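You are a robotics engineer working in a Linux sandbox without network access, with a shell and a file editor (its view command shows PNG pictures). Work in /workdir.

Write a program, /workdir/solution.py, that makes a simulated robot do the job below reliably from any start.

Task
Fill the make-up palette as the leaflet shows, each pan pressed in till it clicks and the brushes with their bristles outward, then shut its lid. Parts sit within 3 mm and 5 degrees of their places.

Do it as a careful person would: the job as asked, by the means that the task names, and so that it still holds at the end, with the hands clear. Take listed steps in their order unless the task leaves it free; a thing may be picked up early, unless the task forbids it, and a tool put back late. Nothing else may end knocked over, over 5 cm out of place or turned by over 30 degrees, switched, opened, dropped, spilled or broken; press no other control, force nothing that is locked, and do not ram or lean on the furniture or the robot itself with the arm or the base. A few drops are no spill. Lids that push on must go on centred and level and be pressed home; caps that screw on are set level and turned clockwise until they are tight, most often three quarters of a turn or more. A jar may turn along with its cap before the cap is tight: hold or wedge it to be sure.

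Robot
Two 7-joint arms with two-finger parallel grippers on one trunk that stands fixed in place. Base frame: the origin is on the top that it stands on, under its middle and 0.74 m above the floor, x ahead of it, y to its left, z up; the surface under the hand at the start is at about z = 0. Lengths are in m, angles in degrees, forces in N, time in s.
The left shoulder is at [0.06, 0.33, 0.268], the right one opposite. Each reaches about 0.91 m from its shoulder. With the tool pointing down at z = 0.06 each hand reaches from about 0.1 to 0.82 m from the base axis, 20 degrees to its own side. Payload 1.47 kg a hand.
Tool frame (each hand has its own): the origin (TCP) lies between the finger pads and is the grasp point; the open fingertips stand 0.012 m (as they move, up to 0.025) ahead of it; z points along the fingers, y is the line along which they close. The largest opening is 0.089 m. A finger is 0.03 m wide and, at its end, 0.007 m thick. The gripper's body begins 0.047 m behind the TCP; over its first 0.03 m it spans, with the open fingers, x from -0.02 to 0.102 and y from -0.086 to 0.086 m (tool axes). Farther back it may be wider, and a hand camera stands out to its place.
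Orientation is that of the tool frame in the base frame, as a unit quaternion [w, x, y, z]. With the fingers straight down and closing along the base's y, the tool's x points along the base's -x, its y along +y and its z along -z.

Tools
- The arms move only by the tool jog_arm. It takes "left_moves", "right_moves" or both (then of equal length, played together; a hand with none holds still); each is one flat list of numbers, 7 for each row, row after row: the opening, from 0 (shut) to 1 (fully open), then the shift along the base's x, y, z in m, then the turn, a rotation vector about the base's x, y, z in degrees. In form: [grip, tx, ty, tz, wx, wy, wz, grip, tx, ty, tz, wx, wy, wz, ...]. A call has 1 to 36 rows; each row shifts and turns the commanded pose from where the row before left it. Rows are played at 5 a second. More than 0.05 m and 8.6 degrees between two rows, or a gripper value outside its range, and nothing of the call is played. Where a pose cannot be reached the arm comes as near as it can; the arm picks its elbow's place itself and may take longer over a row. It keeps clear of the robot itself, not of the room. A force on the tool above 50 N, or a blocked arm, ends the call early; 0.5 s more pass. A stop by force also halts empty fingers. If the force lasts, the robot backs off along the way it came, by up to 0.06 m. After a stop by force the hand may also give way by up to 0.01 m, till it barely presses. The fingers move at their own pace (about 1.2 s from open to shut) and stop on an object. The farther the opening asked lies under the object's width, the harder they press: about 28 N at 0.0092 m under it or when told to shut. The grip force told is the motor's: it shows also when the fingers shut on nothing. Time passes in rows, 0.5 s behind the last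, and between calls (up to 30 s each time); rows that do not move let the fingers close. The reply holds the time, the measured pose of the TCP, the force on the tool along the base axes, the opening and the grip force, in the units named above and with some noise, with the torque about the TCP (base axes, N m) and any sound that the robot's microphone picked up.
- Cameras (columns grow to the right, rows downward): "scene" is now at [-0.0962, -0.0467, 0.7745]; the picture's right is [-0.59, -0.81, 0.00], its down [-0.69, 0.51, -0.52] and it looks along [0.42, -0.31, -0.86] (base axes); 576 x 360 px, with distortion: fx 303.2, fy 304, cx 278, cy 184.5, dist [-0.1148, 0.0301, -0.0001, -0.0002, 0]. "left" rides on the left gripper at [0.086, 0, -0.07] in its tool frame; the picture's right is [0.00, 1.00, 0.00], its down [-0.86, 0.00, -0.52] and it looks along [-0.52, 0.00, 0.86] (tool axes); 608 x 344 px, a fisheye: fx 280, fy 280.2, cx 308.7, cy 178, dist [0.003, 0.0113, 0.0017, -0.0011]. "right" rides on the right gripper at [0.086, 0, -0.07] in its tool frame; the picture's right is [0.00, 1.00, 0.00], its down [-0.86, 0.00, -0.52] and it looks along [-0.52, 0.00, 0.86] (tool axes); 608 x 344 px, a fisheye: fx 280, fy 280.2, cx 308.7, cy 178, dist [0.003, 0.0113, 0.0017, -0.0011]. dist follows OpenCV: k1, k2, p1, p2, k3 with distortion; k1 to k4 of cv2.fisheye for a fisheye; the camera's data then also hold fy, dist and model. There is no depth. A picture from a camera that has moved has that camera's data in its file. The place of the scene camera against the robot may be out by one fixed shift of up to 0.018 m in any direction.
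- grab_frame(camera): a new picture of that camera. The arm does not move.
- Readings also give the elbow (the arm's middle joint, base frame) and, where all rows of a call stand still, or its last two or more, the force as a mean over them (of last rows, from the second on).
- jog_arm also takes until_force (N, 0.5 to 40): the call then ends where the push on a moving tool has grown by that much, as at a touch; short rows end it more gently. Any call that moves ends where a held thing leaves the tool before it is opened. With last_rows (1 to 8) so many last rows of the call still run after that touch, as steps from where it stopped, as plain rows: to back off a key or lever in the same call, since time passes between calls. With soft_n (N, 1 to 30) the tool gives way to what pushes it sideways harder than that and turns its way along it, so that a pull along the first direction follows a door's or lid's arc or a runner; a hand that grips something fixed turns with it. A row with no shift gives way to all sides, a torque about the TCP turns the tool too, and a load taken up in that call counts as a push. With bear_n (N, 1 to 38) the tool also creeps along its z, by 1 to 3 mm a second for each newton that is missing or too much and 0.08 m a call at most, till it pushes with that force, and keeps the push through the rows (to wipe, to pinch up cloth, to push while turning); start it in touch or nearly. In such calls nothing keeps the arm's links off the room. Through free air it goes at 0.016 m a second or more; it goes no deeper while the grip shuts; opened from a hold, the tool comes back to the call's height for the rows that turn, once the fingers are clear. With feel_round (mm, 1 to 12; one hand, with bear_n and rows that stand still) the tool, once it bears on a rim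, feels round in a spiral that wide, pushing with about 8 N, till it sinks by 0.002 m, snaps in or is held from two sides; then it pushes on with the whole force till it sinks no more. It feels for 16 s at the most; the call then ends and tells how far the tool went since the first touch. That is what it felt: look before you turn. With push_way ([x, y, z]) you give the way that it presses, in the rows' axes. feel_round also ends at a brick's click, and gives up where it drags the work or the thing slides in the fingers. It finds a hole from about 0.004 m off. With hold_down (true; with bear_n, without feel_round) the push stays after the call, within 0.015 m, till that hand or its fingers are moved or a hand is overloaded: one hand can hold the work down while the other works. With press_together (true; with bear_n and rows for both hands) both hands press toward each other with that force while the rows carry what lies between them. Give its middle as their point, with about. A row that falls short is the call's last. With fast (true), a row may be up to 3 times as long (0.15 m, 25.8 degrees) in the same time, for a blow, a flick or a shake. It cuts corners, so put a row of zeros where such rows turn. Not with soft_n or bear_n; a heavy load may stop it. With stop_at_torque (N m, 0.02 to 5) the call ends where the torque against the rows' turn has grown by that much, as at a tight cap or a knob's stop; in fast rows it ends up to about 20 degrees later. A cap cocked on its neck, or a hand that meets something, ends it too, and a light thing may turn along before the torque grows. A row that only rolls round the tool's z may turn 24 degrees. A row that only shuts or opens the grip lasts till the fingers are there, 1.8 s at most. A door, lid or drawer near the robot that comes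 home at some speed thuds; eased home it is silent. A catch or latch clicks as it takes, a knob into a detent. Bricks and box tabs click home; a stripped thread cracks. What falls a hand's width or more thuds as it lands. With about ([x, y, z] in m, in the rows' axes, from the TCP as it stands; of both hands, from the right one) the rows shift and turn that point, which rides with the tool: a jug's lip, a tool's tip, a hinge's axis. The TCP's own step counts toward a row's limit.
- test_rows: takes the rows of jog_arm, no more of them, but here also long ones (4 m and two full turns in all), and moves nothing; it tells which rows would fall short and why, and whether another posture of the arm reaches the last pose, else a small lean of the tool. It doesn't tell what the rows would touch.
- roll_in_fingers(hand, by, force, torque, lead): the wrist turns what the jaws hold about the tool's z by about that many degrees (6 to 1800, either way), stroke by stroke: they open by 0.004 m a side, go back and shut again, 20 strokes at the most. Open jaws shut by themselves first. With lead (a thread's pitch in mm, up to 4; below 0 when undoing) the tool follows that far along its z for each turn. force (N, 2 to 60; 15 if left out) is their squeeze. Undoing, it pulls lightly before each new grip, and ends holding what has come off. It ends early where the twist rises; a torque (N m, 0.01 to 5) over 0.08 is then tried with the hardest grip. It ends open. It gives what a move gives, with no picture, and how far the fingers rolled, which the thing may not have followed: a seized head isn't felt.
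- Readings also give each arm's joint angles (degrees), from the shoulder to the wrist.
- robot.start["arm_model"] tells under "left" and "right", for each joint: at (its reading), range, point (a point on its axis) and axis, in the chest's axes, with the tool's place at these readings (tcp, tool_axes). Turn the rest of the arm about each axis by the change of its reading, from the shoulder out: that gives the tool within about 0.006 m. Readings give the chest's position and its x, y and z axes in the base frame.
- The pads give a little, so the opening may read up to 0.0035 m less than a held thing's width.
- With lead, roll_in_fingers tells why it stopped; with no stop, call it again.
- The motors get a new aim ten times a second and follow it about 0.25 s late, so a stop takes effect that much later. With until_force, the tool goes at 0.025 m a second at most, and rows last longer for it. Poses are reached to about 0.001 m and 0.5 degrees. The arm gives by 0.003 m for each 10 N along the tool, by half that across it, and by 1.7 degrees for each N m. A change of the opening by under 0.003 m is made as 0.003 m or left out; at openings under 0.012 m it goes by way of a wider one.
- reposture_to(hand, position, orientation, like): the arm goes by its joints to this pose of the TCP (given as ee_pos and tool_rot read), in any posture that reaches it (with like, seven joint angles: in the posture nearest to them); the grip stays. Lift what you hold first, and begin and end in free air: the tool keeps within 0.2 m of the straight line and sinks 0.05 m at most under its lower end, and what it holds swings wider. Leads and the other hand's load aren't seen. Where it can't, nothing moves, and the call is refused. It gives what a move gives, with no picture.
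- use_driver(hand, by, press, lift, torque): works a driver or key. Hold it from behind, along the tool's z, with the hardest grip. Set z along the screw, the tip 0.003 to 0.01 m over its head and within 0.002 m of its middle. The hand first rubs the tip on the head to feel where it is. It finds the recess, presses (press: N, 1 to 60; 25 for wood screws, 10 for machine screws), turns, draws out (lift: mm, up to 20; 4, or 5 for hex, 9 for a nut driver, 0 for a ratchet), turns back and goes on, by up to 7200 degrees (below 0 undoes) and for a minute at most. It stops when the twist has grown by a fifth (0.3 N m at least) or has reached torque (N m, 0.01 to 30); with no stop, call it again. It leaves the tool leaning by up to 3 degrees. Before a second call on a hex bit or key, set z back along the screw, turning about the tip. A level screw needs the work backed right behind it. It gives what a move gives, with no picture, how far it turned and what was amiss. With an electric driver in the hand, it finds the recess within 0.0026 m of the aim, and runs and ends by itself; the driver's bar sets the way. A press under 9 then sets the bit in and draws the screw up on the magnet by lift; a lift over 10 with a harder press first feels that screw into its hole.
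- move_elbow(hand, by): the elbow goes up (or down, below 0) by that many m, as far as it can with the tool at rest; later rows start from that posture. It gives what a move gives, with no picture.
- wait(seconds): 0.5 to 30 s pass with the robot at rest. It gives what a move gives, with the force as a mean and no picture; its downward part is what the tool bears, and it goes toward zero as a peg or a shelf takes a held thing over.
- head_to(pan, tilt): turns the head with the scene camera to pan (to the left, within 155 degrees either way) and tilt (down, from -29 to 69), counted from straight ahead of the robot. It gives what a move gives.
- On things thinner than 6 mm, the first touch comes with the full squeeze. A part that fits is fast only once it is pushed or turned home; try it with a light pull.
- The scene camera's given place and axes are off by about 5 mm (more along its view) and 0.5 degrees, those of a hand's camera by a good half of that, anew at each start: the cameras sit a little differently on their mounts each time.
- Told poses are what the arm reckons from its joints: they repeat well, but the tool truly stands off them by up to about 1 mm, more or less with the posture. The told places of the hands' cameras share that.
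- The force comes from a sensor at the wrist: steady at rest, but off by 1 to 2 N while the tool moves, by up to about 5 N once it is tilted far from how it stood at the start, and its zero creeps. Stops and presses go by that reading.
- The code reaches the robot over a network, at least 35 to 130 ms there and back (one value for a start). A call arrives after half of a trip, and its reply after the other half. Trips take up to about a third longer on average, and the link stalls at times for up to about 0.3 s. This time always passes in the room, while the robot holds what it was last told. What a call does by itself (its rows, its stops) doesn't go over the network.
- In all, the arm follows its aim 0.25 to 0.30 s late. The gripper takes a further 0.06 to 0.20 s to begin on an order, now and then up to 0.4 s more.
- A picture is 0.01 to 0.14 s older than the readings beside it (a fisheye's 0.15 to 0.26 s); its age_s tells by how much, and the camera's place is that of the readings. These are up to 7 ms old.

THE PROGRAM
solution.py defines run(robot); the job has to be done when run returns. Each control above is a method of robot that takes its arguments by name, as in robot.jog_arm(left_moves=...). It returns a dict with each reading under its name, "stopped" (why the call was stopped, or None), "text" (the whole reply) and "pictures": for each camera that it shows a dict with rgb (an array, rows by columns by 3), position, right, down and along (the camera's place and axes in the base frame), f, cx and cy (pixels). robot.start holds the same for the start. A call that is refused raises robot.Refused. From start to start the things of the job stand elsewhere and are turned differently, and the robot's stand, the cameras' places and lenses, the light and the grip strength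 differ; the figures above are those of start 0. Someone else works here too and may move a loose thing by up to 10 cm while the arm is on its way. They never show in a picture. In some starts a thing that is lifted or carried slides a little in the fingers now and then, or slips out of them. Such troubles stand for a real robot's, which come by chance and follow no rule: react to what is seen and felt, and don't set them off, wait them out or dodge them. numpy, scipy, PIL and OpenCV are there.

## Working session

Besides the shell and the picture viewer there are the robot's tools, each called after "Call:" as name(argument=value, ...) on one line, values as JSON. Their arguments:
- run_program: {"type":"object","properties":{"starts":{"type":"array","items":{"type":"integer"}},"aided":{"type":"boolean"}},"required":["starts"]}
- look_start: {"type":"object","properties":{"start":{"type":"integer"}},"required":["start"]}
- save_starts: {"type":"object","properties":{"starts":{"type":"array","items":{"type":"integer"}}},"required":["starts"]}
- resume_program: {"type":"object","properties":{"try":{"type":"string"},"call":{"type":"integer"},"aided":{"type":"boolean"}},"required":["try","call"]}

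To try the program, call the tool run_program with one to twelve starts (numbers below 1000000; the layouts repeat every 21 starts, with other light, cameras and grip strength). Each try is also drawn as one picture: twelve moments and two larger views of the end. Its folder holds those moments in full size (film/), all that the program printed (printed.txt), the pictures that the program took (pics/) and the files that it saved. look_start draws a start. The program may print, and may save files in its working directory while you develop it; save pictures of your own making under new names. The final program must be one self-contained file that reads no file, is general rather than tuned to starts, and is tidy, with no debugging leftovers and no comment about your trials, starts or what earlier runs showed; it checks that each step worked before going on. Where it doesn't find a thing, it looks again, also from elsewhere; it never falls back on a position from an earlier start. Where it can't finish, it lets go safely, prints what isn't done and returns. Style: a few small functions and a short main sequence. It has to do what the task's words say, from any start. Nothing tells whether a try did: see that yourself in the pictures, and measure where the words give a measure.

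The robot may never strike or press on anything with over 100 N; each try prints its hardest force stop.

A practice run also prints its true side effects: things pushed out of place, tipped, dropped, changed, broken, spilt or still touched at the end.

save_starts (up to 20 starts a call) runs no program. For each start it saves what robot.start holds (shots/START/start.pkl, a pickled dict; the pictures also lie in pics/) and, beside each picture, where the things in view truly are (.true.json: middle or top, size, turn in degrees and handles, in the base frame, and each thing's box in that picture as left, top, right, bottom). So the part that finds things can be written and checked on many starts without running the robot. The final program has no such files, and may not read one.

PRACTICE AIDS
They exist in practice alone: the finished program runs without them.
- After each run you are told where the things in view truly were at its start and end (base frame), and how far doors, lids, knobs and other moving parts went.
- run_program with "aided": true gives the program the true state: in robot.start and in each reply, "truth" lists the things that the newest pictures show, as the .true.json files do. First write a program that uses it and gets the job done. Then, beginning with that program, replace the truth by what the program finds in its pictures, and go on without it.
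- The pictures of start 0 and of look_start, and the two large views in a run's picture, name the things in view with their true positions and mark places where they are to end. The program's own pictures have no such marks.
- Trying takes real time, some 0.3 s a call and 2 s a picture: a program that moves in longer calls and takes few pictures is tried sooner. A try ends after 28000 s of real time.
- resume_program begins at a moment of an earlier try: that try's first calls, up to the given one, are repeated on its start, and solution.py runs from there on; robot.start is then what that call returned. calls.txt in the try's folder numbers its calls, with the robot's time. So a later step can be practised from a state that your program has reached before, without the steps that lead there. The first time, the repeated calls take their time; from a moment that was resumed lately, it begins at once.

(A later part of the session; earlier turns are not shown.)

```bash
cd /workdir && cat src/a_head.py src/b_kin.py src/c_world.py
```

```text
"""Fill the make-up palette as its leaflet shows and shut the lid."""
import copy
import itertools
from dataclasses import dataclass, replace

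import cv2
import numpy as np
from scipy import ndimage
from scipy.optimize import least_squares, linear_sum_assignment
from scipy.sparse.csgraph import dijkstra
from scipy.spatial.distance import cdist
from scipy.spatial.transform import Rotation

X, Y, Z = np.eye(3)


class Failed(Exception):
    """A step did not work."""


def unit(v):
    return v / np.maximum(np.linalg.norm(v, axis=-1, keepdims=True), 1e-12)


def wrap(angle, period=2 * np.pi):
    return (angle + period / 2) % period - period / 2


def rot_z(angle):
    R = np.zeros(np.shape(angle) + (3, 3))
    R[..., 0, 0] = R[..., 1, 1] = np.cos(angle)
    R[..., 1, 0], R[..., 0, 1], R[..., 2, 2] = np.sin(angle), -np.sin(angle), 1
    return R


def rot(vector):
    return Rotation.from_rotvec(vector).as_matrix()


def grid(corner, step, shape):
    return corner + step * np.moveaxis(np.indices(shape), 0, -1)


def tool_axes(yaw, lean=0.0):
    """Fingers down, camera on the side opposite to yaw; a positive lean raises the camera."""
    return rot_z(yaw) @ np.diag([-1.0, 1, -1]) @ rot(lean * Y)


# ---------------------------------------------------------------- the robot's build

HANDS = ('left', 'right')
BASE = {'left': np.array([.06, .33, 0]), 'right': np.array([.06, -.33, 0])}
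JOINT_ORIGIN = np.array([(0, 0, .268), (0, 0, 0), (0, -.293, 0), (.0525, 0, 0),
                         (.0775, -.3425, 0), (0, 0, 0), (.076, .097, 0)])
JOINT_TWIST = [rot(np.radians(a) * X) for a in (0, -90, 90, 90, 90, 90, -90)]
JOINT_SIGN = {'left': np.array([-1, 1, -1, -1, -1, 1, -1]), 'right': np.array([1, 1, 1, -1, 1, 1, 1])}
JOINT_ZERO = np.array([0, 0, 0, 180, 0, 0, 0])
JOINT_RANGE = np.radians([(-171, 171), (-112, 114), (-171, 171), (4, 155), (-171, 171), (-90, 172), (-171, 171)])
JOINT_WEIGHT = np.array([1, 1, .8, .8, .5, .5, .2])
FLANGE = .1498
MAX_OPENING = .089
PAD_HALF = .016


def chain(start, end, radius, step=.03):
    """Spheres (x, y, z, radius) along a line."""
    count = int(np.ceil(np.linalg.norm(np.subtract(end, start)) / step)) + 1
    return [(*centre, radius) for centre in np.linspace(start, end, count)]


LINK_SPHERES = [
    chain((0, 0, .1), (0, 0, .16), .061) + chain((.018, 0, 0), (.018, 0, .1), .068)
    + chain((-.035, 0, 0), (-.035, 0, .1), .068),
    chain((0, 0, -.1), (0, 0, -.02), .058) + chain((0, -.06, 0), (0, .04, 0), .06),
    chain((0, 0, .04), (0, 0, .075), .056) + chain((0, -.03, .072), (0, -.1, .065), .05)
    + chain((0, -.12, .04), (0, -.17, 0), .052),
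    chain((0, 0, -.11), (.03, 0, -.04), .052) + chain((.0525, 0, 0), (.0525, -.03, 0), .054),
    chain((0, 0, .03), (0, 0, .065), .054) + chain((.02, -.015, .065), (.0775, -.06, .06), .048)
    + chain((.0775, -.08, .045), (.0775, -.15, 0), .048),
    chain((0, 0, -.18), (0, 0, -.12), .045) + chain((0, .02, -.1), (0, .06, -.05), .04)
    + chain((0, .06, -.025), (0, .06, 0), .04),
    chain((0, 0, -.02), (0, 0, .02), .044) + chain((.03, 0, 0), (.076, 0, 0), .044)
    + chain((.076, .03, 0), (.076, .08, 0), .044)]
LINK_OF = np.concatenate([[link] * len(spheres) for link, spheres in enumerate(LINK_SPHERES)])
ARM_SPHERES = np.concatenate(LINK_SPHERES)
MAST_SPHERES = np.array(
    chain((0, 0, .01), (0, 0, .035), .052) + chain((0, 0, .06), (0, 0, .11), .036)
    + chain((-.1, 0, .13), (.035, 0, .13), .034, .02) + chain((-.07, 0, .16), (-.13, 0, .7), .04)
    + chain((-.11, -.03, .76), (-.11, .03, .76), .07))


def fingertip(opening):
    """How far the fingertips stand ahead of the TCP."""
    return np.sqrt(.055 ** 2 - (opening / 2 - .009) ** 2) - .0297


def hand_spheres(opening):
    """The gripper and its camera in the tool frame."""
    tip, gap = fingertip(opening), opening / 2
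    spheres = [(0, 0, -.15, .042), (-.042, 0, -.1, .024), (.093, 0, -.083, .024),
               (.065, 0, -.105, .018), (.045, 0, -.12, .018)]
    for side in (-1, 1):
        spheres += [(0, side * .02, -.072, .028), (0, side * .012, -.11, .036), (0, side * .035, -.092, .022),
                    (0, side * (gap + .026), tip - .083, .017), (0, side * (gap + .025), tip - .061, .014)]
        for out, back, radius in ((.0035, .0035, .0035), (.0035, .009, .0035), (.0055, .017, .0055),
                                  (.0055, .027, .0055), (.009, .037, .009), (.013, .047, .012)):
            y, x = side * (gap + out), PAD_HALF - radius
            spheres += chain((-x, y, tip - back), (x, y, tip - back), radius, 2 * radius)
    return np.array(spheres)


def link_frames(hand, Q):
    """Origins and axes of the base and the seven links for each posture; the last origin is the TCP."""
    Q = np.atleast_2d(Q)
    origins, axes = [np.tile(BASE[hand], (len(Q), 1))], [np.tile(np.eye(3), (len(Q), 1, 1))]
    for joint in range(7):
        origins.append(origins[-1] + axes[-1] @ JOINT_ORIGIN[joint])
        axes.append(axes[-1] @ JOINT_TWIST[joint] @ rot_z(Q[:, joint]))
    origins[7] = origins[7] + FLANGE * axes[7][:, :, 2]
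    return np.stack(origins, 1), np.stack(axes, 1)


def tool_pose(hand, q):
    origins, axes = link_frames(hand, q)
    return origins[0, 7], axes[0, 7]


def body_spheres(hand, Q, gripper):
    """Centres (posture, sphere, xyz), radii and link numbers of the whole arm."""
    origins, axes = link_frames(hand, Q)
    spheres, links = np.vstack([ARM_SPHERES, gripper]), np.r_[LINK_OF, [7] * len(gripper)]
    centres = [origins[:, [link]] + spheres[links == link, :3] @ axes[:, link].swapaxes(1, 2) for link in range(8)]
    return np.concatenate(centres, 1), spheres[:, 3], links


def within_range(Q):
    return ((Q > JOINT_RANGE[:, 0]) & (Q < JOINT_RANGE[:, 1])).all(-1)


def strain(Q):
    """How awkward postures are: twisted, folded or near the joints' ends."""
    return (.3 * abs(Q[..., [2, 4]]).sum(-1) + 2 * np.maximum(abs(Q[..., [1, 2, 4]]) - 1.5, 0).sum(-1)
            + 4 * np.maximum(.3 - Q[..., 3], 0) + 2 * np.maximum(abs(Q) - 2.7, 0).sum(-1))


def postures(hand, p, R):
    """The postures that put the TCP at a pose, in closed form for a sweep of the last joint."""
    q7 = np.radians(np.arange(-168, 169, 3.0))
    R6 = R @ rot_z(-q7) @ JOINT_TWIST[6].T
    wrist = p - FLANGE * R[:, 2] - R6 @ JOINT_ORIGIN[6] - BASE[hand] - JOINT_ORIGIN[0]
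    upper, fore = np.array([.0525, 0, .293]), JOINT_ORIGIN[4]
    a, b = np.linalg.norm(upper), np.linalg.norm(fore)
    bend = ((wrist ** 2).sum(1) - a * a - b * b) / (2 * a * b)
    q4 = np.pi - np.arccos(np.clip(bend, -1, 1)) - np.arcsin(upper[0] / a) - np.arcsin(fore[0] / b)
    R34 = JOINT_TWIST[3] @ rot_z(q4)
    line, line3, forearm3 = unit(wrist), unit(upper + R34 @ fore), R34 @ -Y
    normal3, axis6 = np.cross(line3, Y), R6[:, :, 2]
    along = (axis6 * line).sum(1)
    across = axis6 - along[:, None] * line
    swing = -(forearm3 * line3).sum(1) * along / ((forearm3 * normal3).sum(1) * np.linalg.norm(across, axis=1) + 1e-12)
    solved, swing, found = (abs(bend) < 1) & (abs(swing) < 1), np.clip(swing, -1, 1)[:, None], []
    for side, flip in itertools.product((1, -1), (0, 1)):
        normal = swing * unit(across) + side * np.sqrt(1 - swing ** 2) * np.cross(line, unit(across))
        R3 = (np.stack([line, normal, np.cross(line, normal)], 2)
              @ np.stack([line3, normal3, np.cross(line3, normal3)], 1))
        M = (R3 @ R34 @ JOINT_TWIST[4]).swapaxes(1, 2) @ R6
        Q = np.stack([wrap(np.arctan2(R3[:, 1, 2], R3[:, 0, 2]) + flip * np.pi),
                      np.arccos(np.clip(R3[:, 2, 2], -1, 1)) * (1 - 2 * flip),
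                      wrap(np.arctan2(R3[:, 2, 1], -R3[:, 2, 0]) + flip * np.pi), q4,
                      np.arctan2(M[:, 0, 2], -M[:, 1, 2]), np.arctan2(M[:, 2, 0], M[:, 2, 1]), q7], 1)
        found.append(Q[solved & within_range(Q)])
    return np.concatenate(found)


def follow(hand, Q, poses):
    """Postures (pose, posture, joint) as the TCP is jogged through poses with the least joint motion."""
    track = []
    for point, R in poses:
        for _ in range(2):
            origins, axes = link_frames(hand, Q)
            joints = axes[:, 1:, :, 2]
            jacobian = np.concatenate([np.cross(joints, origins[:, 7:] - origins[:, 1:]), joints], 2).swapaxes(1, 2)
            turn = Rotation.from_matrix(R @ axes[:, 7].swapaxes(1, 2)).as_rotvec()
            error = np.c_[point - origins[:, 7], turn][..., None]
            Q = Q + (jacobian * np.linalg.solve(jacobian @ jacobian.swapaxes(1, 2) + 1e-7 * np.eye(6), error)).sum(1)
        track.append(Q)
    return np.array(track)


# ---------------------------------------------------------------- the work

PALETTE_SIZE = np.array([.244, .136, .013])
HINGE = np.array([0, .07, .013])
LID_LENGTH, LID_DEPTH, LID_OPEN = .138, .012, np.radians(140)
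SEAT = .008
SIZES = {'square': np.array([.03, .03, .012]), 'round': np.array([.042, .042, .012]),
         'brush': np.array([.1, .01, .01]), 'upended': np.array([.03, .012, .03])}
BACK_ROW = ('champagne', 'gilt', 'copper', 'cocoa', 'plum', 'petal')
FRONT_ROW = ('frost', 'slate', 'moss', 'lagoon', 'navy', 'poppy')
COLUMNS = (-.098, -.0625, -.027, .0085, .044, .091)
# The leaflet, in its order: each part's shape, place and turn in the palette's frame (y toward the hinge).
LEAFLET = {name: ('round' if name == row[-1] else 'square', (x, y), 0.0)
           for row, y in ((BACK_ROW, .04), (FRONT_ROW, -.04)) for name, x in zip(row, COLUMNS)}
LEAFLET.update({'pink brush': ('brush', (-.058, 0), np.pi), 'white brush': ('brush', (.058, 0), 0.0)})


@dataclass
class Thing:
    """The middle of a thing's foot and its turn (a brush: toward its bristles).

    A stray lies on the palette or under its lid, perhaps askew; a flipped pan shows its bare tin."""
    name: str
    shape: str
    foot: np.ndarray
    yaw: float
    stray: bool = False
    flipped: bool = False

    @property
    def size(self):
        return SIZES.get(self.shape, PALETTE_SIZE)

    def at(self, offset):
        return self.foot + np.asarray(offset) @ rot_z(self.yaw).T

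    def spheres(self, origin=0, axes=np.eye(3)):
        length, width, height = self.size
        return [(*(self.at((x, 0, height / 2)) - origin) @ axes, width / 2)
                for x in np.linspace(-1, 1, round(length / width)) * (length - width) / 2]

    def box(self):
        return self.at(self.size[2] / 2 * Z), rot_z(self.yaw), self.size / 2


def place_of(name, palette):
    shape, (x, y), yaw = LEAFLET[name]
    return Thing(name, shape, palette.at((x, y, SEAT)), palette.yaw + yaw)


def lid_frame(palette, angle):
    """The hinge's middle and the lid's axes: along the hinge, from the free edge to it, and outward."""
    return palette.at(HINGE), rot_z(palette.yaw) @ rot(-angle * X)


def box_distance(points, box):
    centre, axes, half = box
    over = abs((points - centre) @ axes) - half
    return np.linalg.norm(np.maximum(over, 0), axis=-1) + np.minimum(over.max(-1), 0)


PARK = {'left': np.radians([60, -20, 0, 75, 0, 95, 0]), 'right': np.radians([0, -20, 0, 140, 0, 90, 0])}
# How far the arm sweeps for a radian of each joint; the room wanted at wall, table, surroundings, work and robot.
SWEEP, ROOMY = np.array([.6, .6, .4, .5, .25, .25, .1]), np.array([.025, .012, .012, .012, .03])
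# How much of the margin from each of these may be given up where there is no other way.
SLACK = np.array([.003, 0, .004, 0, .002])
GRID_CORNER, GRID_STEP, GRID_SHAPE = np.array([-.2, -1.0, 0]), .01, (105, 180, 45)


class World:
    """What the arms have to keep clear of."""

    def __init__(self):
        self.wall, self.far_wall = -np.inf, np.inf
        self.field = None
        self.palette = None
        self.palette_lost = self.palette_fresh = self.palette_shifted = False
        self.lid = LID_OPEN
        self.parts = {}
        self.fitted = []
        self.last_seen = np.array([.25, -.2, 0])
        self.posture = {}
        self.shunned = []
        self.random = np.random.default_rng(0)

    def with_lid(self, angle):
        world = copy.copy(self)
        world.lid = angle
        return world

    def lose(self, part):
        self.parts.pop(part.name, None)
        self.last_seen = part.foot

    def move_palette(self, palette):
        self.palette = replace(palette, foot=palette.foot * (1, 1, 0))
        self.parts.update({name: place_of(name, self.palette) for name in self.fitted})

    def set_heights(self, heights):
        """Take a height map for the surroundings, without the things and the robot, which are known better."""
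        cells = grid(GRID_CORNER, GRID_STEP, GRID_SHAPE)
        floor = cells[:, :, 0]
        known = (floor[..., 0] < -.06) | (floor[..., 1] < self.wall + .025)
        for foot in (*BASE.values(), np.zeros(3)):
            known |= np.linalg.norm(floor - foot, axis=-1) < .115
        for foot in BASE.values():
            heights = np.where(np.linalg.norm(floor - foot, axis=-1) < .2, np.minimum(heights, .12), heights)
        for box in self.boxes(['lid']):
            distance = box_distance(floor, box)
            known |= (distance < .005) | (distance < .03) & (heights < .07)
        self.heights = ndimage.grey_opening(heights * ~known, 2)
        self.field = (ndimage.distance_transform_edt(cells[..., 2] >= self.heights[..., None]) - .5) * GRID_STEP

    def boxes(self, skip):
        boxes = {name: part.box() for name, part in self.parts.items()}
        if self.palette:
            hinge, axes = lid_frame(self.palette, self.lid)
            half = np.array([PALETTE_SIZE[0], LID_LENGTH, LID_DEPTH]) / 2
            boxes.update(palette=self.palette.box(), lid=(hinge + axes @ (half * (0, -1, 1)), axes, half))
        return [box for name, box in boxes.items() if name not in skip]

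    def under_lid(self):
        return self.palette.at((0, .13, 0)), rot_z(self.palette.yaw), np.array([.13, .07, .1])

    def around(self, points):
        """The distance from the surroundings, which are all lower than 0.3 m."""
        cells = np.moveaxis((points - GRID_CORNER) / GRID_STEP, -1, 0)
        return np.maximum(ndimage.map_coordinates(self.field, cells, order=1, mode='nearest'), points[..., 2] - .3)

    def elbow_room(self, name, spots):
        """How much free table a part would have round it at these spots."""
        room = [box_distance(spots, box) for box in (*self.boxes([name, 'lid']), self.under_lid())]
        room += [np.linalg.norm(spots - foot, axis=1) - .14 for foot in (*BASE.values(), np.zeros(3))]
        return np.min([*room, spots[:, 1] - self.wall - .06, self.around(spots + .005 * Z) - .015], 0)

    def room(self, centres, radii, skip):
        """Clearance of spheres from the wall, the table, the surroundings and the work."""
        work = np.full(centres.shape[:-1], .05) + radii
        low = centres[..., 2] - radii < .2
        for box in self.boxes(skip):
            work[low] = np.minimum(work[low], box_distance(centres[low], box))
        walls = np.minimum(centres[..., 1] - self.wall - .008, self.far_wall - centres[..., 0])
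        gaps = (walls, centres[..., 2], self.around(centres), work)
        return np.stack([(gap - radii).min(-1) for gap in gaps], -1)

    def clearance(self, hand, Q, gripper, skip=(), others=PARK):
        """Spare distance (posture, kind of obstacle) beyond a margin that grows with the thickness of the link."""
        centres, radii, links = body_spheres(hand, Q, gripper)
        padded = radii + np.minimum(.25 * radii, .012)
        other = HANDS[hand == 'left']
        idle, idle_radii, _ = body_spheres(other, others[other], hand_spheres(MAX_OPENING))
        fixed = np.vstack([np.c_[idle[0], idle_radii], MAST_SPHERES]) + (0, 0, 0, .008)
        moving = links >= 2
        robot = (cdist(centres[:, moving].reshape(-1, 3), fixed[:, :3]) - fixed[:, 3]).min(1)
        robot = (robot.reshape(len(centres), -1) - padded[moving]).min(1)
        for outer, inner in ((links >= 5, links <= 2), (links == 7, (links == 3) | (links == 4))):
            apart = np.linalg.norm(centres[:, outer, None] - centres[:, None, inner], axis=-1)
            robot = np.minimum(robot, (apart - padded[outer, None] - radii[inner]).min((1, 2)) - .006)
        return np.c_[self.room(centres[:, moving], padded[moving], skip), robot]

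    def hand_fits(self, poses, gripper, skip):
        centres = np.array([p + gripper[:, :3] @ R.T for p, R in poses])
        return (self.room(centres, gripper[:, 3] * 1.25, skip) >= -SLACK[:4]).all()

    def reach(self, hand, poses, gripper, skip=(), onward=()):
        """The cost and first posture of the best way to jog the TCP through poses, then back and onward; or None."""
        way = [*poses[::-1], *onward]
        if not self.hand_fits(way, gripper, skip) or not len(Q := postures(hand, *way[0])):
            return None
        track = follow(hand, Q[strain(Q) < strain(Q).min() + 4], way)
        first, ends = track[len(poses) - 1], track[[0, -1]]
        cost = .15 * abs(first - self.posture[hand]) @ JOINT_WEIGHT + .3 * (abs(first[:, 1]) < .07) + strain(track).max(0)
        for q in self.shunned:
            cost += 3 * np.exp(-2 * (((track - q) * JOINT_WEIGHT) ** 2).sum(2).min(0))
        sound = within_range(track).all(0) & (abs(np.diff(track, axis=0, prepend=track[:1])).max((0, 2)) < .25)
        order, found = np.argsort(np.where(sound, cost, np.inf))[:sound.sum()], []
        for batch in (order[start:start + 24] for start in range(0, len(order), 24)):
            if any(total < cost[batch[0]] + 1 for total, _ in found):
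                break
            spare = np.minimum(*(self.clearance(hand, Q, gripper, skip) for Q in ends[:, batch]))
            ranked = [i for i in np.argsort(cost[batch] + crowding(spare)) if (spare[i] >= -SLACK).all()]
            for index in batch[ranked[::len(ranked) // 4 + 1]]:
                least = self.clearance(hand, track[:, index], gripper, skip).min(0)
                if (least >= -SLACK).all():
                    found.append((cost[index] + crowding(least), first[index]))
                    break
        return min(found, key=lambda way: way[0], default=None)

    def route(self, hand, goal, gripper, refused):
        """Postures between which the joints can go straight to the goal, off the refused moves; or None."""
        start, random = self.posture[hand], self.random
        ends = np.array([start, goal])
        spare = self.clearance(hand, ends, gripper, (), self.posture) - .003

        def free(Q):
            needed = np.minimum((spare + widening * (abs(Q[:, None] - ends) @ SWEEP)[..., None]).min(1), ROOMY)
            clear = (self.clearance(hand, Q, gripper, (), self.posture) >= needed).all(1) & within_range(Q * .98)
            for a, b in refused:
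                clear &= abs(Q - (a + b) / 2) @ SWEEP > .3 * abs(b - a) @ SWEEP
            return clear

        nodes = [start, goal]
        for q in ends:
            p, R = tool_pose(hand, q)
            raised = follow(hand, q[None], [(p + up * Z, R) for up in np.arange(.03, .25, .03)])[1::2, 0]
            nodes += list(raised[within_range(raised)])
        nodes = np.array(nodes)
        for widening, spreads in ((.05, (0, .15, .3, .5)), (0, (.3, .7, 1))):
            checked = {}
            for spread in spreads:
                if spread:
                    extra = start + random.random((120, 1)) * (goal - start) + random.normal(0, spread, (120, 7))
                    nodes = np.vstack([nodes, extra[free(extra)][:30]])
                if path := shortest_free(nodes, free, checked):
                    return nodes[path]
        return None


def crowding(spare):
    """The cost of coming close to the walls, the surroundings or the robot."""
    return (25 * np.maximum(.03 - spare, 0) + 400 * np.maximum(-spare, 0))[..., [0, 2, 4]].sum(-1)


def shortest_free(nodes, free, checked):
    """The shortest chain of nodes from the first to the second whose straight pieces are all free, or None."""
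    length = cdist(nodes * JOINT_WEIGHT, nodes * JOINT_WEIGHT) + .15
    for (i, j), is_free in checked.items():
        length[i, j] = length[j, i] = length[i, j] * is_free
    for _ in range(120):
        previous = dijkstra(length, indices=1, return_predecessors=True)[1]
        path = [0, previous[0]]
        while path[-1] > 1:
            path.append(previous[path[-1]])
        if path[-1] < 0:
            return None
        for i, j in itertools.pairwise(path):
            if (i, j) not in checked:
                Q = np.linspace(nodes[i], nodes[j], int(abs(nodes[j] - nodes[i]) @ SWEEP / .02) + 8)
                checked[i, j] = free(Q[3::6]).all() and free(Q).all()
            if not checked[i, j]:
                length[i, j] = length[j, i] = 0
                break
        else:
            return path
    return None
```

```bash
cd /workdir && cat src/d_arm.py src/e_view.py src/f_find.py
```

```text
# ---------------------------------------------------------------- moving

STIFFNESS = 1400
# An arm that presses down gives way outward, by this share of its reach for each metre that it is told to go on.
SPLAY = .57


def hops(hand, a, b):
    """Cut a straight joint move into pieces in which the tool stays near a straight line."""
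    for count in itertools.count(int(max(abs(b - a)[:6].max() / 1.4, abs(b - a)[6] / 2.8)) + 1):
        tcp = link_frames(hand, np.linspace(a, b, 8 * count + 1))[0][:, 7]
        pieces = [tcp[i:i + 9] for i in range(0, 8 * count, 8)]
        if all(np.linalg.norm(p - np.linspace(p[0], p[-1], 9), axis=1).max() < .12
               and min(p[0, 2], p[-1, 2]) - p[:, 2].min() < .025 for p in pieces):
            return np.linspace(a, b, count + 1)[1:]


@dataclass
class Held:
    """A part in a hand: the grip that took it, its foot and spheres in the tool frame, and the way back."""
    take: 'Grip'
    foot: np.ndarray
    spheres: list
    way_back: list


class Arms:
    """Both arms: one works while the other stays parked."""

    def __init__(self, robot, world):
        self.robot, self.world, self.reading = robot, world, {}
        self.opening = {hand: MAX_OPENING for hand in HANDS}
        self.retreat = {hand: [] for hand in HANDS}
        self.refused = []
        self.held = None
        self.sounds = 0
        self.mount = {camera: np.zeros(6) for camera in (*HANDS, 'scene')}
        self.note(robot.start)

    def note(self, reply):
        self.reading = reply
        self.sounds += any(word in str(reply.get('heard')) for word in ('snap', 'click'))
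        for hand in HANDS:
            angles = JOINT_SIGN[hand] * np.array(reply[hand + '_joint angles']) + JOINT_ZERO
            self.world.posture[hand] = np.radians(angles)
        if self.held and (self.width(self.held.take.hand) < .005 or 'left the tool' in str(reply.get('stopped'))):
            take, self.held = self.held.take, None
            p, R = self.pose(take.hand)
            self.world.last_seen, self.retreat[take.hand] = p, [(p + .015 * Z - .02 * R[:, 2], R)]
            raise Failed(f'{take.part.name} slipped out')
        return reply

    def pose(self, hand):
        w, *xyz = self.reading[hand + '_tool_rot']
        return np.array(self.reading[hand + '_ee_pos']), Rotation.from_quat([*xyz, w]).as_matrix()

    def width(self, hand):
        return self.reading[hand + '_width']

    def jog(self, hand, poses=(), opening=None, step=.04, **stops):
        """Move the TCP straight through poses; with none, only the fingers move."""
        if opening is not None:
            self.opening[hand] = opening
        moves = [] if poses else [np.zeros(6)]
        for (p0, R0), (p1, R1) in itertools.pairwise([self.pose(hand), *poses]):
            turn = Rotation.from_matrix(R1 @ R0.T).as_rotvec(degrees=True)
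            count = int(max(np.linalg.norm(p1 - p0) / step, np.linalg.norm(turn) / 8)) + 1
            moves += [np.r_[p1 - p0, turn] / count] * count
        rows = [[self.opening[hand] / MAX_OPENING, *move.tolist()] for move in moves]
        for start in range(0, len(rows), 36):
            try:
                reply = self.note(self.robot.jog_arm(**{hand + '_moves': sum(rows[start:start + 36], [])}, **stops))
            except self.robot.Refused as reason:
                raise Failed(reason) from None
            if reply['stopped']:
                break
        return reply

    def check_way(self, hand, poses, skip):
        """Make sure that the whole arm would stay clear if it were jogged through poses; gives the last posture."""
        track = follow(hand, self.world.posture[hand][None], poses)[:, 0]
        spare = self.world.clearance(hand, track, hand_spheres(self.width(hand)), skip, self.world.posture)
        if (spare.min(0) < -SLACK - (.004, .003, .006, .002, .006)).any() or not within_range(track).all():
            self.world.shunned.append(track[-1])
            raise Failed(f'the way of the {hand} arm is not clear')
        return track[-1]

    def glide(self, hand, poses, skip, **stops):
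        """Jog through poses along a checked way, and see that the hand has got there or met the force asked."""
        last = self.check_way(hand, poses, skip)
        reply = self.jog(hand, poses, **stops)
        if not (stops and reply['stopped']) and np.linalg.norm(self.pose(hand)[0] - poses[-1][0]) > .004:
            self.world.shunned.append(last)
            raise Failed(f'the {hand} arm fell short')
        return reply

    def touch(self, hand, pose, force):
        """Lower the tool slowly to a little under a pose, until it meets that force; how far above the pose it rests."""
        p, R = pose
        beyond = (.004 + force / STIFFNESS) * (Z + SPLAY * (p - BASE[hand]) * (1, 1, 0) * (force > 10))
        self.jog(hand, [(p + .008 * Z, R), pose, (p - beyond, R)], step=.002, until_force=force)
        return self.pose(hand)[0][2] - p[2]

    def nearest(self, hand, poses):
        p, R = self.pose(hand)
        return np.argmin([np.linalg.norm(point - p) + .05 * np.linalg.norm(axes - R) for point, axes in poses])

    def retrace(self, hand, poses, opening=None):
        """Jog on through poses from the one that is nearest."""
        self.jog(hand, poses[self.nearest(hand, poses):], opening)

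    def back_off(self, hand, opening=None):
        """Go back the way that the hand has come down."""
        poses, self.retreat[hand] = self.retreat[hand], []
        if poses:
            self.retrace(hand, poses, opening)

    def hop(self, hand, q):
        """Go straight by the joints to a posture; tells whether the arm has got there."""
        p, R = tool_pose(hand, q)
        x, y, z, w = Rotation.from_matrix(R).as_quat()
        like = (np.degrees(q) - JOINT_ZERO) * JOINT_SIGN[hand]
        try:
            reply = self.note(self.robot.reposture_to(hand=hand, position=p.tolist(),
                                                      orientation=[w, x, y, z], like=like.tolist()))
        except self.robot.Refused:
            self.refused.append((self.world.posture[hand], q))
            return False
        if reply['stopped']:
            raise Failed(reply['stopped'])
        origins = link_frames(hand, [q, self.world.posture[hand]])[0]
        return abs(origins[0] - origins[1]).max() < .04 and abs(self.world.posture[hand] - q).max() < .6

    def travel(self, hand, goal):
        """Go by the joints to a posture, around everything known; plan anew where the arm strays or refuses."""
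        self.refused = []
        self.world.shunned.append(goal)
        for _ in range(3):
            path = self.world.route(hand, goal, hand_spheres(self.width(hand)), self.refused)
            if path is None:
                break
            if all(self.hop(hand, q) for a, b in itertools.pairwise(path) for q in hops(hand, a, b)):
                self.world.shunned.pop()
                return
        raise Failed(f'the {hand} arm found no way')

    def parked(self, hand):
        return abs(self.world.posture[hand] - PARK[hand])[:6].max() < .15

    def park(self, hand):
        if not self.parked(hand):
            self.travel(hand, np.r_[PARK[hand][:6], self.world.posture[hand][6]])

    def go(self, hand, goal, opening=None):
        """Park the other arm and travel with the fingers a little open, then set them to an opening."""
        self.park(HANDS[hand == 'left'])
        opening = self.width(hand) if opening is None else opening
        if abs(max(opening, .018) - self.width(hand)) > .002:
            self.jog(hand, opening=max(opening, .018))
        self.travel(hand, goal)
        if opening < .01:
            self.jog(hand, opening=opening)

    def look(self, camera):
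        """A picture, once the arms have come to rest."""
        self.note(self.robot.wait(seconds=.6))
        screens = []
        if camera in HANDS:
            p, R = self.pose(camera)
            spheres = np.vstack([hand_spheres(self.width(camera)), *(self.held.spheres if self.held else [])])
            screens = np.c_[p + spheres[:, :3] @ R.T, spheres[:, 3]][spheres[:, 2] > -.06]
        return View(self.robot.grab_frame(camera=camera)['pictures'][camera], self.mount[camera], screens)


# ---------------------------------------------------------------- pictures

LEAFLET_SLOPE = 3.0
CAMERA_AT = np.array([.086, 0, -.07])
# Logarithms of red, green and blue to lightness, saturation and hue; the wood's grain leaves the hue alone.
TONE = np.float32([(.3, .5, .2), (.45, .44, -.89), (.89, -1.34, .45)])


class View:
    """A picture as tones against the table's wood; mount corrects its camera's place, screens are spheres before it."""

    def __init__(self, picture, mount=np.zeros(6), screens=()):
        self.picture, self.mount, self.screens = picture, mount, list(screens)
        self.told = np.array([picture[axis] for axis in ('right', 'down', 'along')]).T
        self.rgb = cv2.GaussianBlur(np.float32(picture['rgb']), (0, 0), .7)
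        tone = np.log(self.rgb + 8) @ TONE.T
        smooth, lit = cv2.GaussianBlur(tone, (0, 0), 1.3), self.rgb[..., 0] > 45
        warm = smooth[lit & (smooth[..., 1] > .14)]
        counts, *edges = np.histogram2d(warm[:, 1], warm[:, 2], 50, ((.1, .6), (-.25, .25)), weights=warm[:, 1] ** 2)
        peak = np.unravel_index(ndimage.gaussian_filter(counts, 1.5).argmax(), counts.shape)
        usual = np.median(warm[np.hypot(warm[:, 1] - edges[0][peak[0]], warm[:, 2] - edges[1][peak[1]]) < .06], 0)
        self.tone, smooth = tone - usual, smooth - usual
        self.level = float(np.exp(usual[0]))
        self.wood = np.uint8(lit & (smooth[..., 0] > -.7) & (abs(smooth[..., 1]) < .17) & (abs(smooth[..., 2]) < .035))

    @property
    def position(self):
        return self.picture['position'] + self.told @ self.mount[:3]

    def project(self, points):
        lens = self.picture
        x, y, z = np.moveaxis((points - self.position) @ self.told @ rot(self.mount[3:]), -1, 0)
        k, radius = lens['dist'], np.hypot(x, y) + 1e-9
        angle = np.arctan2(radius, z)
        if lens['model'] == 'fisheye':
            bent = angle * np.polyval([*k[::-1], 1], np.minimum(angle, 1.5) ** 2)
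        else:
            slope = np.tan(np.minimum(angle, 1.1))
            bent = slope * np.polyval([k[4], k[1], k[0], 1], slope ** 2)
        return np.stack([lens['cx'] + lens['f'] * bent * x / radius, lens['cy'] + lens['fy'] * bent * y / radius], -1)

    def covers(self, pixels, border=1):
        return ((pixels > border) & (pixels < np.array(self.wood.shape[::-1]) - 1 - border)).all(-1)

    def hides(self, points, screens=()):
        """Which points lie behind the gripper, or behind further spheres."""
        spheres = np.reshape([*self.screens, *screens], (-1, 4))
        centres = spheres[:, :3] - self.position
        along = unit(points - self.position) @ centres.T
        return (((centres ** 2).sum(1) - along ** 2 < (1.25 * spheres[:, 3] + .002) ** 2) & (along > 0)).any(1)

    def sample(self, image, points):
        return pixels_at(image, self.project(points))


def pixels_at(image, pixels):
    """The image at fractional pixels; zero outside it."""
    values = cv2.remap(image, np.float32(pixels).reshape(len(pixels), -1, 2), None, cv2.INTER_LINEAR)
    return values.reshape(pixels.shape[:-1] + image.shape[2:])


def find_wall(views, way, needed):
    """How far the table's wood reaches in a direction, where it meets a wall: the farthest that so many views show."""
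    table, ends = grid(np.array([-.08, -1.1, 0]), .004, (250, 330, 1))[:, :, 0], []
    for view in views:
        wood = ndimage.binary_opening(view.sample(view.wood, table), np.ones((5, 5)))
        farthest = np.where(wood, table @ way, 0).max(abs(way).argmax())
        if farthest.max() > .3:
            ends.append(np.percentile(farthest[farthest > .3], 90))
    if len(ends) < needed:
        raise Failed('the table is not in view')
    return sorted(ends)[-needed]


def find_heights(views):
    """How high things may stand: all is free from the lowest point up through which the table has been seen."""
    tops, hidden = grid(GRID_CORNER, GRID_STEP, (*GRID_SHAPE[:2], 1))[:, :, 0], np.ones(GRID_SHAPE[:2], bool)
    insides = [cv2.distanceTransform(view.wood, cv2.DIST_L2, 3) for view in views]
    for _ in range(GRID_SHAPE[2]):
        for view, inside in zip(views, insides):
            points, margin = tops[hidden], .007 if view.picture['model'] == 'fisheye' else .03
            needed = margin * view.picture['f'] / np.linalg.norm(points - view.position, axis=-1)
            hidden[hidden] = view.sample(inside, points) <= np.maximum(needed, 4)
        tops[hidden, 2] += GRID_STEP
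    heights = ndimage.grey_closing(tops[..., 2], 2)
    leaflets = ndimage.binary_dilation(ndimage.binary_opening(heights > .3, np.ones((9, 15))), iterations=8)
    for row in range(1, len(heights)):
        slope = np.where(leaflets[row] & (heights[row - 1] < .3), LEAFLET_SLOPE * GRID_STEP, np.inf)
        heights[row] = np.minimum(heights[row], heights[row - 1] + slope)
    return heights


# ---------------------------------------------------------------- finding the palette

MOUNT_DOUBT = np.array([.002, .002, .004, .005, .005, .005])
BLOOM = -.15
REACHES = np.array([.012, .008, .005, .003, .003, .0015])


def rectangle(half, spacing):
    """Points along a rectangle's sides and the outward direction at each."""
    points, outward = [], []
    for way, side in itertools.product((0, 1), (-1, 1)):
        length = half[1 - way] - spacing
        for along in np.linspace(-length, length, int(2 * length / spacing) + 1):
            outward.append(side * (X, Y)[way])
            points.append(outward[-1] * half[way] + along * (Y, X)[way])
    return np.array(points), np.array(outward)


def seek_edges(view, points, ways, reach, clear):
    """The first clear edge in the picture, going each way across each point: pixels, normals and contrast."""
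    pixels = view.project(points)
    normals = unit(view.project(points + 1e-3 * np.cross(Z, ways)) - pixels) @ [[0, 1], [-1, 0]]
    spans = ((view.project(points + reach * ways) - pixels) * normals).sum(1, keepdims=True) + 1
    steps = np.arange(-1, 1.001, .25 / np.ceil(spans.max() + 1)) * np.ceil(spans.max() + 1)
    profile = pixels_at(view.rgb, pixels[:, None] + steps[:, None] * normals[:, None])
    change = np.linalg.norm(profile[:, 8:] - profile[:, :-8], axis=2) / view.level
    peaks = change * (change == ndimage.maximum_filter1d(change, 7)) * (abs(steps[4:-4]) < spans - .25)
    first = (peaks >= clear * peaks.max(1, keepdims=True)).argmax(1)
    contrast = peaks[np.arange(len(first)), first]
    weight = np.maximum(change - .75 * contrast[:, None], 1e-9) * (abs(np.arange(change.shape[1]) - first[:, None]) < 5)
    pixels = pixels + (weight @ steps[4:-4] / weight.sum(1))[:, None] * normals
    return pixels, normals, contrast * view.covers(pixels, 4)


def soften(errors, scale):
    """Errors for a fit in which the far-off ones count little."""
    return scale * np.arcsinh(errors / scale)


def palette_edges(view, palette, fitted, reach):
    """Points in sight on the deck's outline and the fitted parts, in the palette's frame, and the edges seen there."""
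    points, outward = rectangle(PALETTE_SIZE / 2, .003)
    points[:, 2] = PALETTE_SIZE[2]
    to_camera = (view.position - palette.foot) @ rot_z(palette.yaw) - points
    screens = [sphere for name in fitted for sphere in place_of(name, palette).spheres()]
    side_hidden = (to_camera * outward).sum(1) < .1 * to_camera[:, 2]
    lines = [(points, outward, side_hidden & ~view.hides(palette.at(points), screens), np.full(len(points), .3))]
    for name in fitted:
        place = place_of(name, replace(palette, foot=np.zeros(3), yaw=0))
        points, outward = face_outline(place.shape)
        points = place.at(points)
        lines.append((points, outward @ rot_z(place.yaw).T, ~view.hides(palette.at(points)), np.full(len(points), .5)))
    points, outward, seen, clear = (np.concatenate(column) for column in zip(*lines))
    to_camera = (view.position - palette.foot) @ rot_z(palette.yaw) - points
    seen &= view.covers(view.project(palette.at(points)), 6) & (abs((to_camera * outward).sum(1)) < to_camera[:, 2])
    edges = seek_edges(view, palette.at(points), outward @ rot_z(palette.yaw).T, reach, clear[:, None] if reach < .004 else 1)
    return [values[seen] for values in (points, outward, *edges)]


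def fit_palette(views, palette, fitted=(), unsure=.012, calibrate=False):
    """The palette's pose that suits its edges in the views; the share that agree in the worse direction, and in all.

    The given pose may be off by about unsure. With calibrate, the views, all of one camera, get that camera's true
    mount. Without, the height is left a little free, which takes up what is amiss in the camera's."""
    def moved(values):
        foot = np.r_[palette.foot[:2] + values[:2], 0 if calibrate else values[3]]
        return replace(palette, foot=foot, yaw=palette.yaw + values[2])

    def errors(values):
        for view in views * calibrate:
            view.mount = values[3:]
        return np.concatenate([((view.project(moved(values).at(points)) - pixels) * normals).sum(1) - BLOOM
                               for view, (points, _, pixels, normals, _) in zip(views, edges)])

    values = np.r_[0, 0, 0, views[0].mount if calibrate else 0]
    doubt = np.r_[unsure * np.array([1, 1, 12]), MOUNT_DOUBT if calibrate else .001]
    for reach in REACHES[REACHES < 4 * unsure]:
        edges = [palette_edges(view, moved(values), fitted, reach) for view in views]
        found = np.concatenate([edge[4] for edge in edges]) > FAINT
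        values = least_squares(lambda v: np.r_[soften(errors(v), 150 * reach) * found, v / doubt], values, x_scale=.01).x
    tolerance = .4 + .0005 * views[0].picture['f'] / np.linalg.norm(views[0].position - palette.foot)
    agree, ways = found & (abs(errors(values)) < tolerance), abs(np.concatenate([edge[1] for edge in edges])[:, :2])
    return moved(values), ((agree @ ways + 4) / (ways.sum(0) + 4)).min(), (agree.sum() + 4) / (len(agree) + 4)


def spot_palette(views, wall):
    """The palette roughly: a dark rectangle of its size in the wood; its hinge may be on either side. Or None."""
    step = .004
    table = grid(np.array([-.05, wall, PALETTE_SIZE[2] / 2]), step, (170, 300, 1))[:, :, 0]
    wood = np.any([view.sample(view.wood, table) for view in views], 0)
    dark = np.any([view.sample(view.tone, table)[..., 0] < -.5 for view in views], 0) & ~wood
    patch, found = grid(np.array([-.16, -.16, 0]), step, (81, 81, 1))[:, :, 0], []
    for yaw in np.radians(np.arange(0, 180, 3)):
        beyond = np.concatenate([side * (patch @ rot_z(yaw))[..., :2] - PALETTE_SIZE[:2] / 2 for side in (-1, 1)], 2)
        strips = [(beyond.argmax(2) == side) & (abs(beyond.max(2) - .009) < .005) for side in range(4)]
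        inside = mean_over(beyond.max(2) < 0)
        score = cv2.filter2D(np.float32(~wood), -1, inside) ** 6 * np.minimum(2 * cv2.filter2D(np.float32(dark), -1, inside), 1) ** 3
        score *= np.prod([cv2.filter2D(np.float32(wood), -1, mean_over(strip)) for strip in strips], 0)
        found.append((score.max(), yaw, table.reshape(-1, 3)[score.argmax()]))
    score, yaw, middle = max(found, key=lambda best: best[0])
    return Thing('palette', 'palette', middle * (1, 1, 0), yaw) if score > .15 else None


def mean_over(mask):
    return np.float32(mask / mask.sum())


def hinge_signs(views, palette):
    """How well the golden knuckles show where the hinge should be, and the wood paler behind the lid."""
    hinge, axes = lid_frame(palette, LID_OPEN)
    knuckles = palette.at(HINGE + np.outer([-.08, -.07, -.06, .06, .07, .08], X))
    plate = hinge + grid(np.array([-.1, -.12, LID_DEPTH]), .01, (21, 11, 1))[:, :, 0] @ axes.T
    behind = [view.sample(view.tone, plate)[view.sample(view.wood, plate) > 0, 1] for view in views]
    return np.mean([view.sample(view.tone, knuckles)[:, 1] for view in views]) - 2 * np.concatenate([[0], *behind]).mean()


def edge_strength(view, points, ways):
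    """How clearly edges run through points in these ways, up to a limit; middling where they are out of sight."""
    pixels = view.project(points)
    across = 1.5 * unit(view.project(points + 1e-3 * ways) - pixels) @ [[0, 1], [-1, 0]]
    change = np.linalg.norm(pixels_at(view.tone, pixels + across) - pixels_at(view.tone, pixels - across), axis=1)
    return np.where(view.covers(pixels, 4) & ~view.hides(points), np.minimum(change, .15), .05).mean()


def find_lid(views, palette, expected):
    """The angle at which the rims of the lid's walls suit the views; it is likely to be near the expected one."""
    points, outward = rectangle(np.array([PALETTE_SIZE[0], LID_LENGTH]) / 2, .004)
    points, ways = points[points[:, 1] < .04] - LID_LENGTH / 2 * Y, np.cross(Z, outward[points[:, 1] < .04])

    def worth(angle):
        hinge, axes = lid_frame(palette, angle)
        return np.mean([edge_strength(view, hinge + (points + depth * Z) @ axes.T, ways @ axes.T)
                        for view in views for depth in (0, LID_DEPTH)]) - .02 * abs(angle - expected)

    angle = max(np.radians(np.arange(45, 141)), key=worth)
    return LID_OPEN if angle > LID_OPEN - .2 else angle
```

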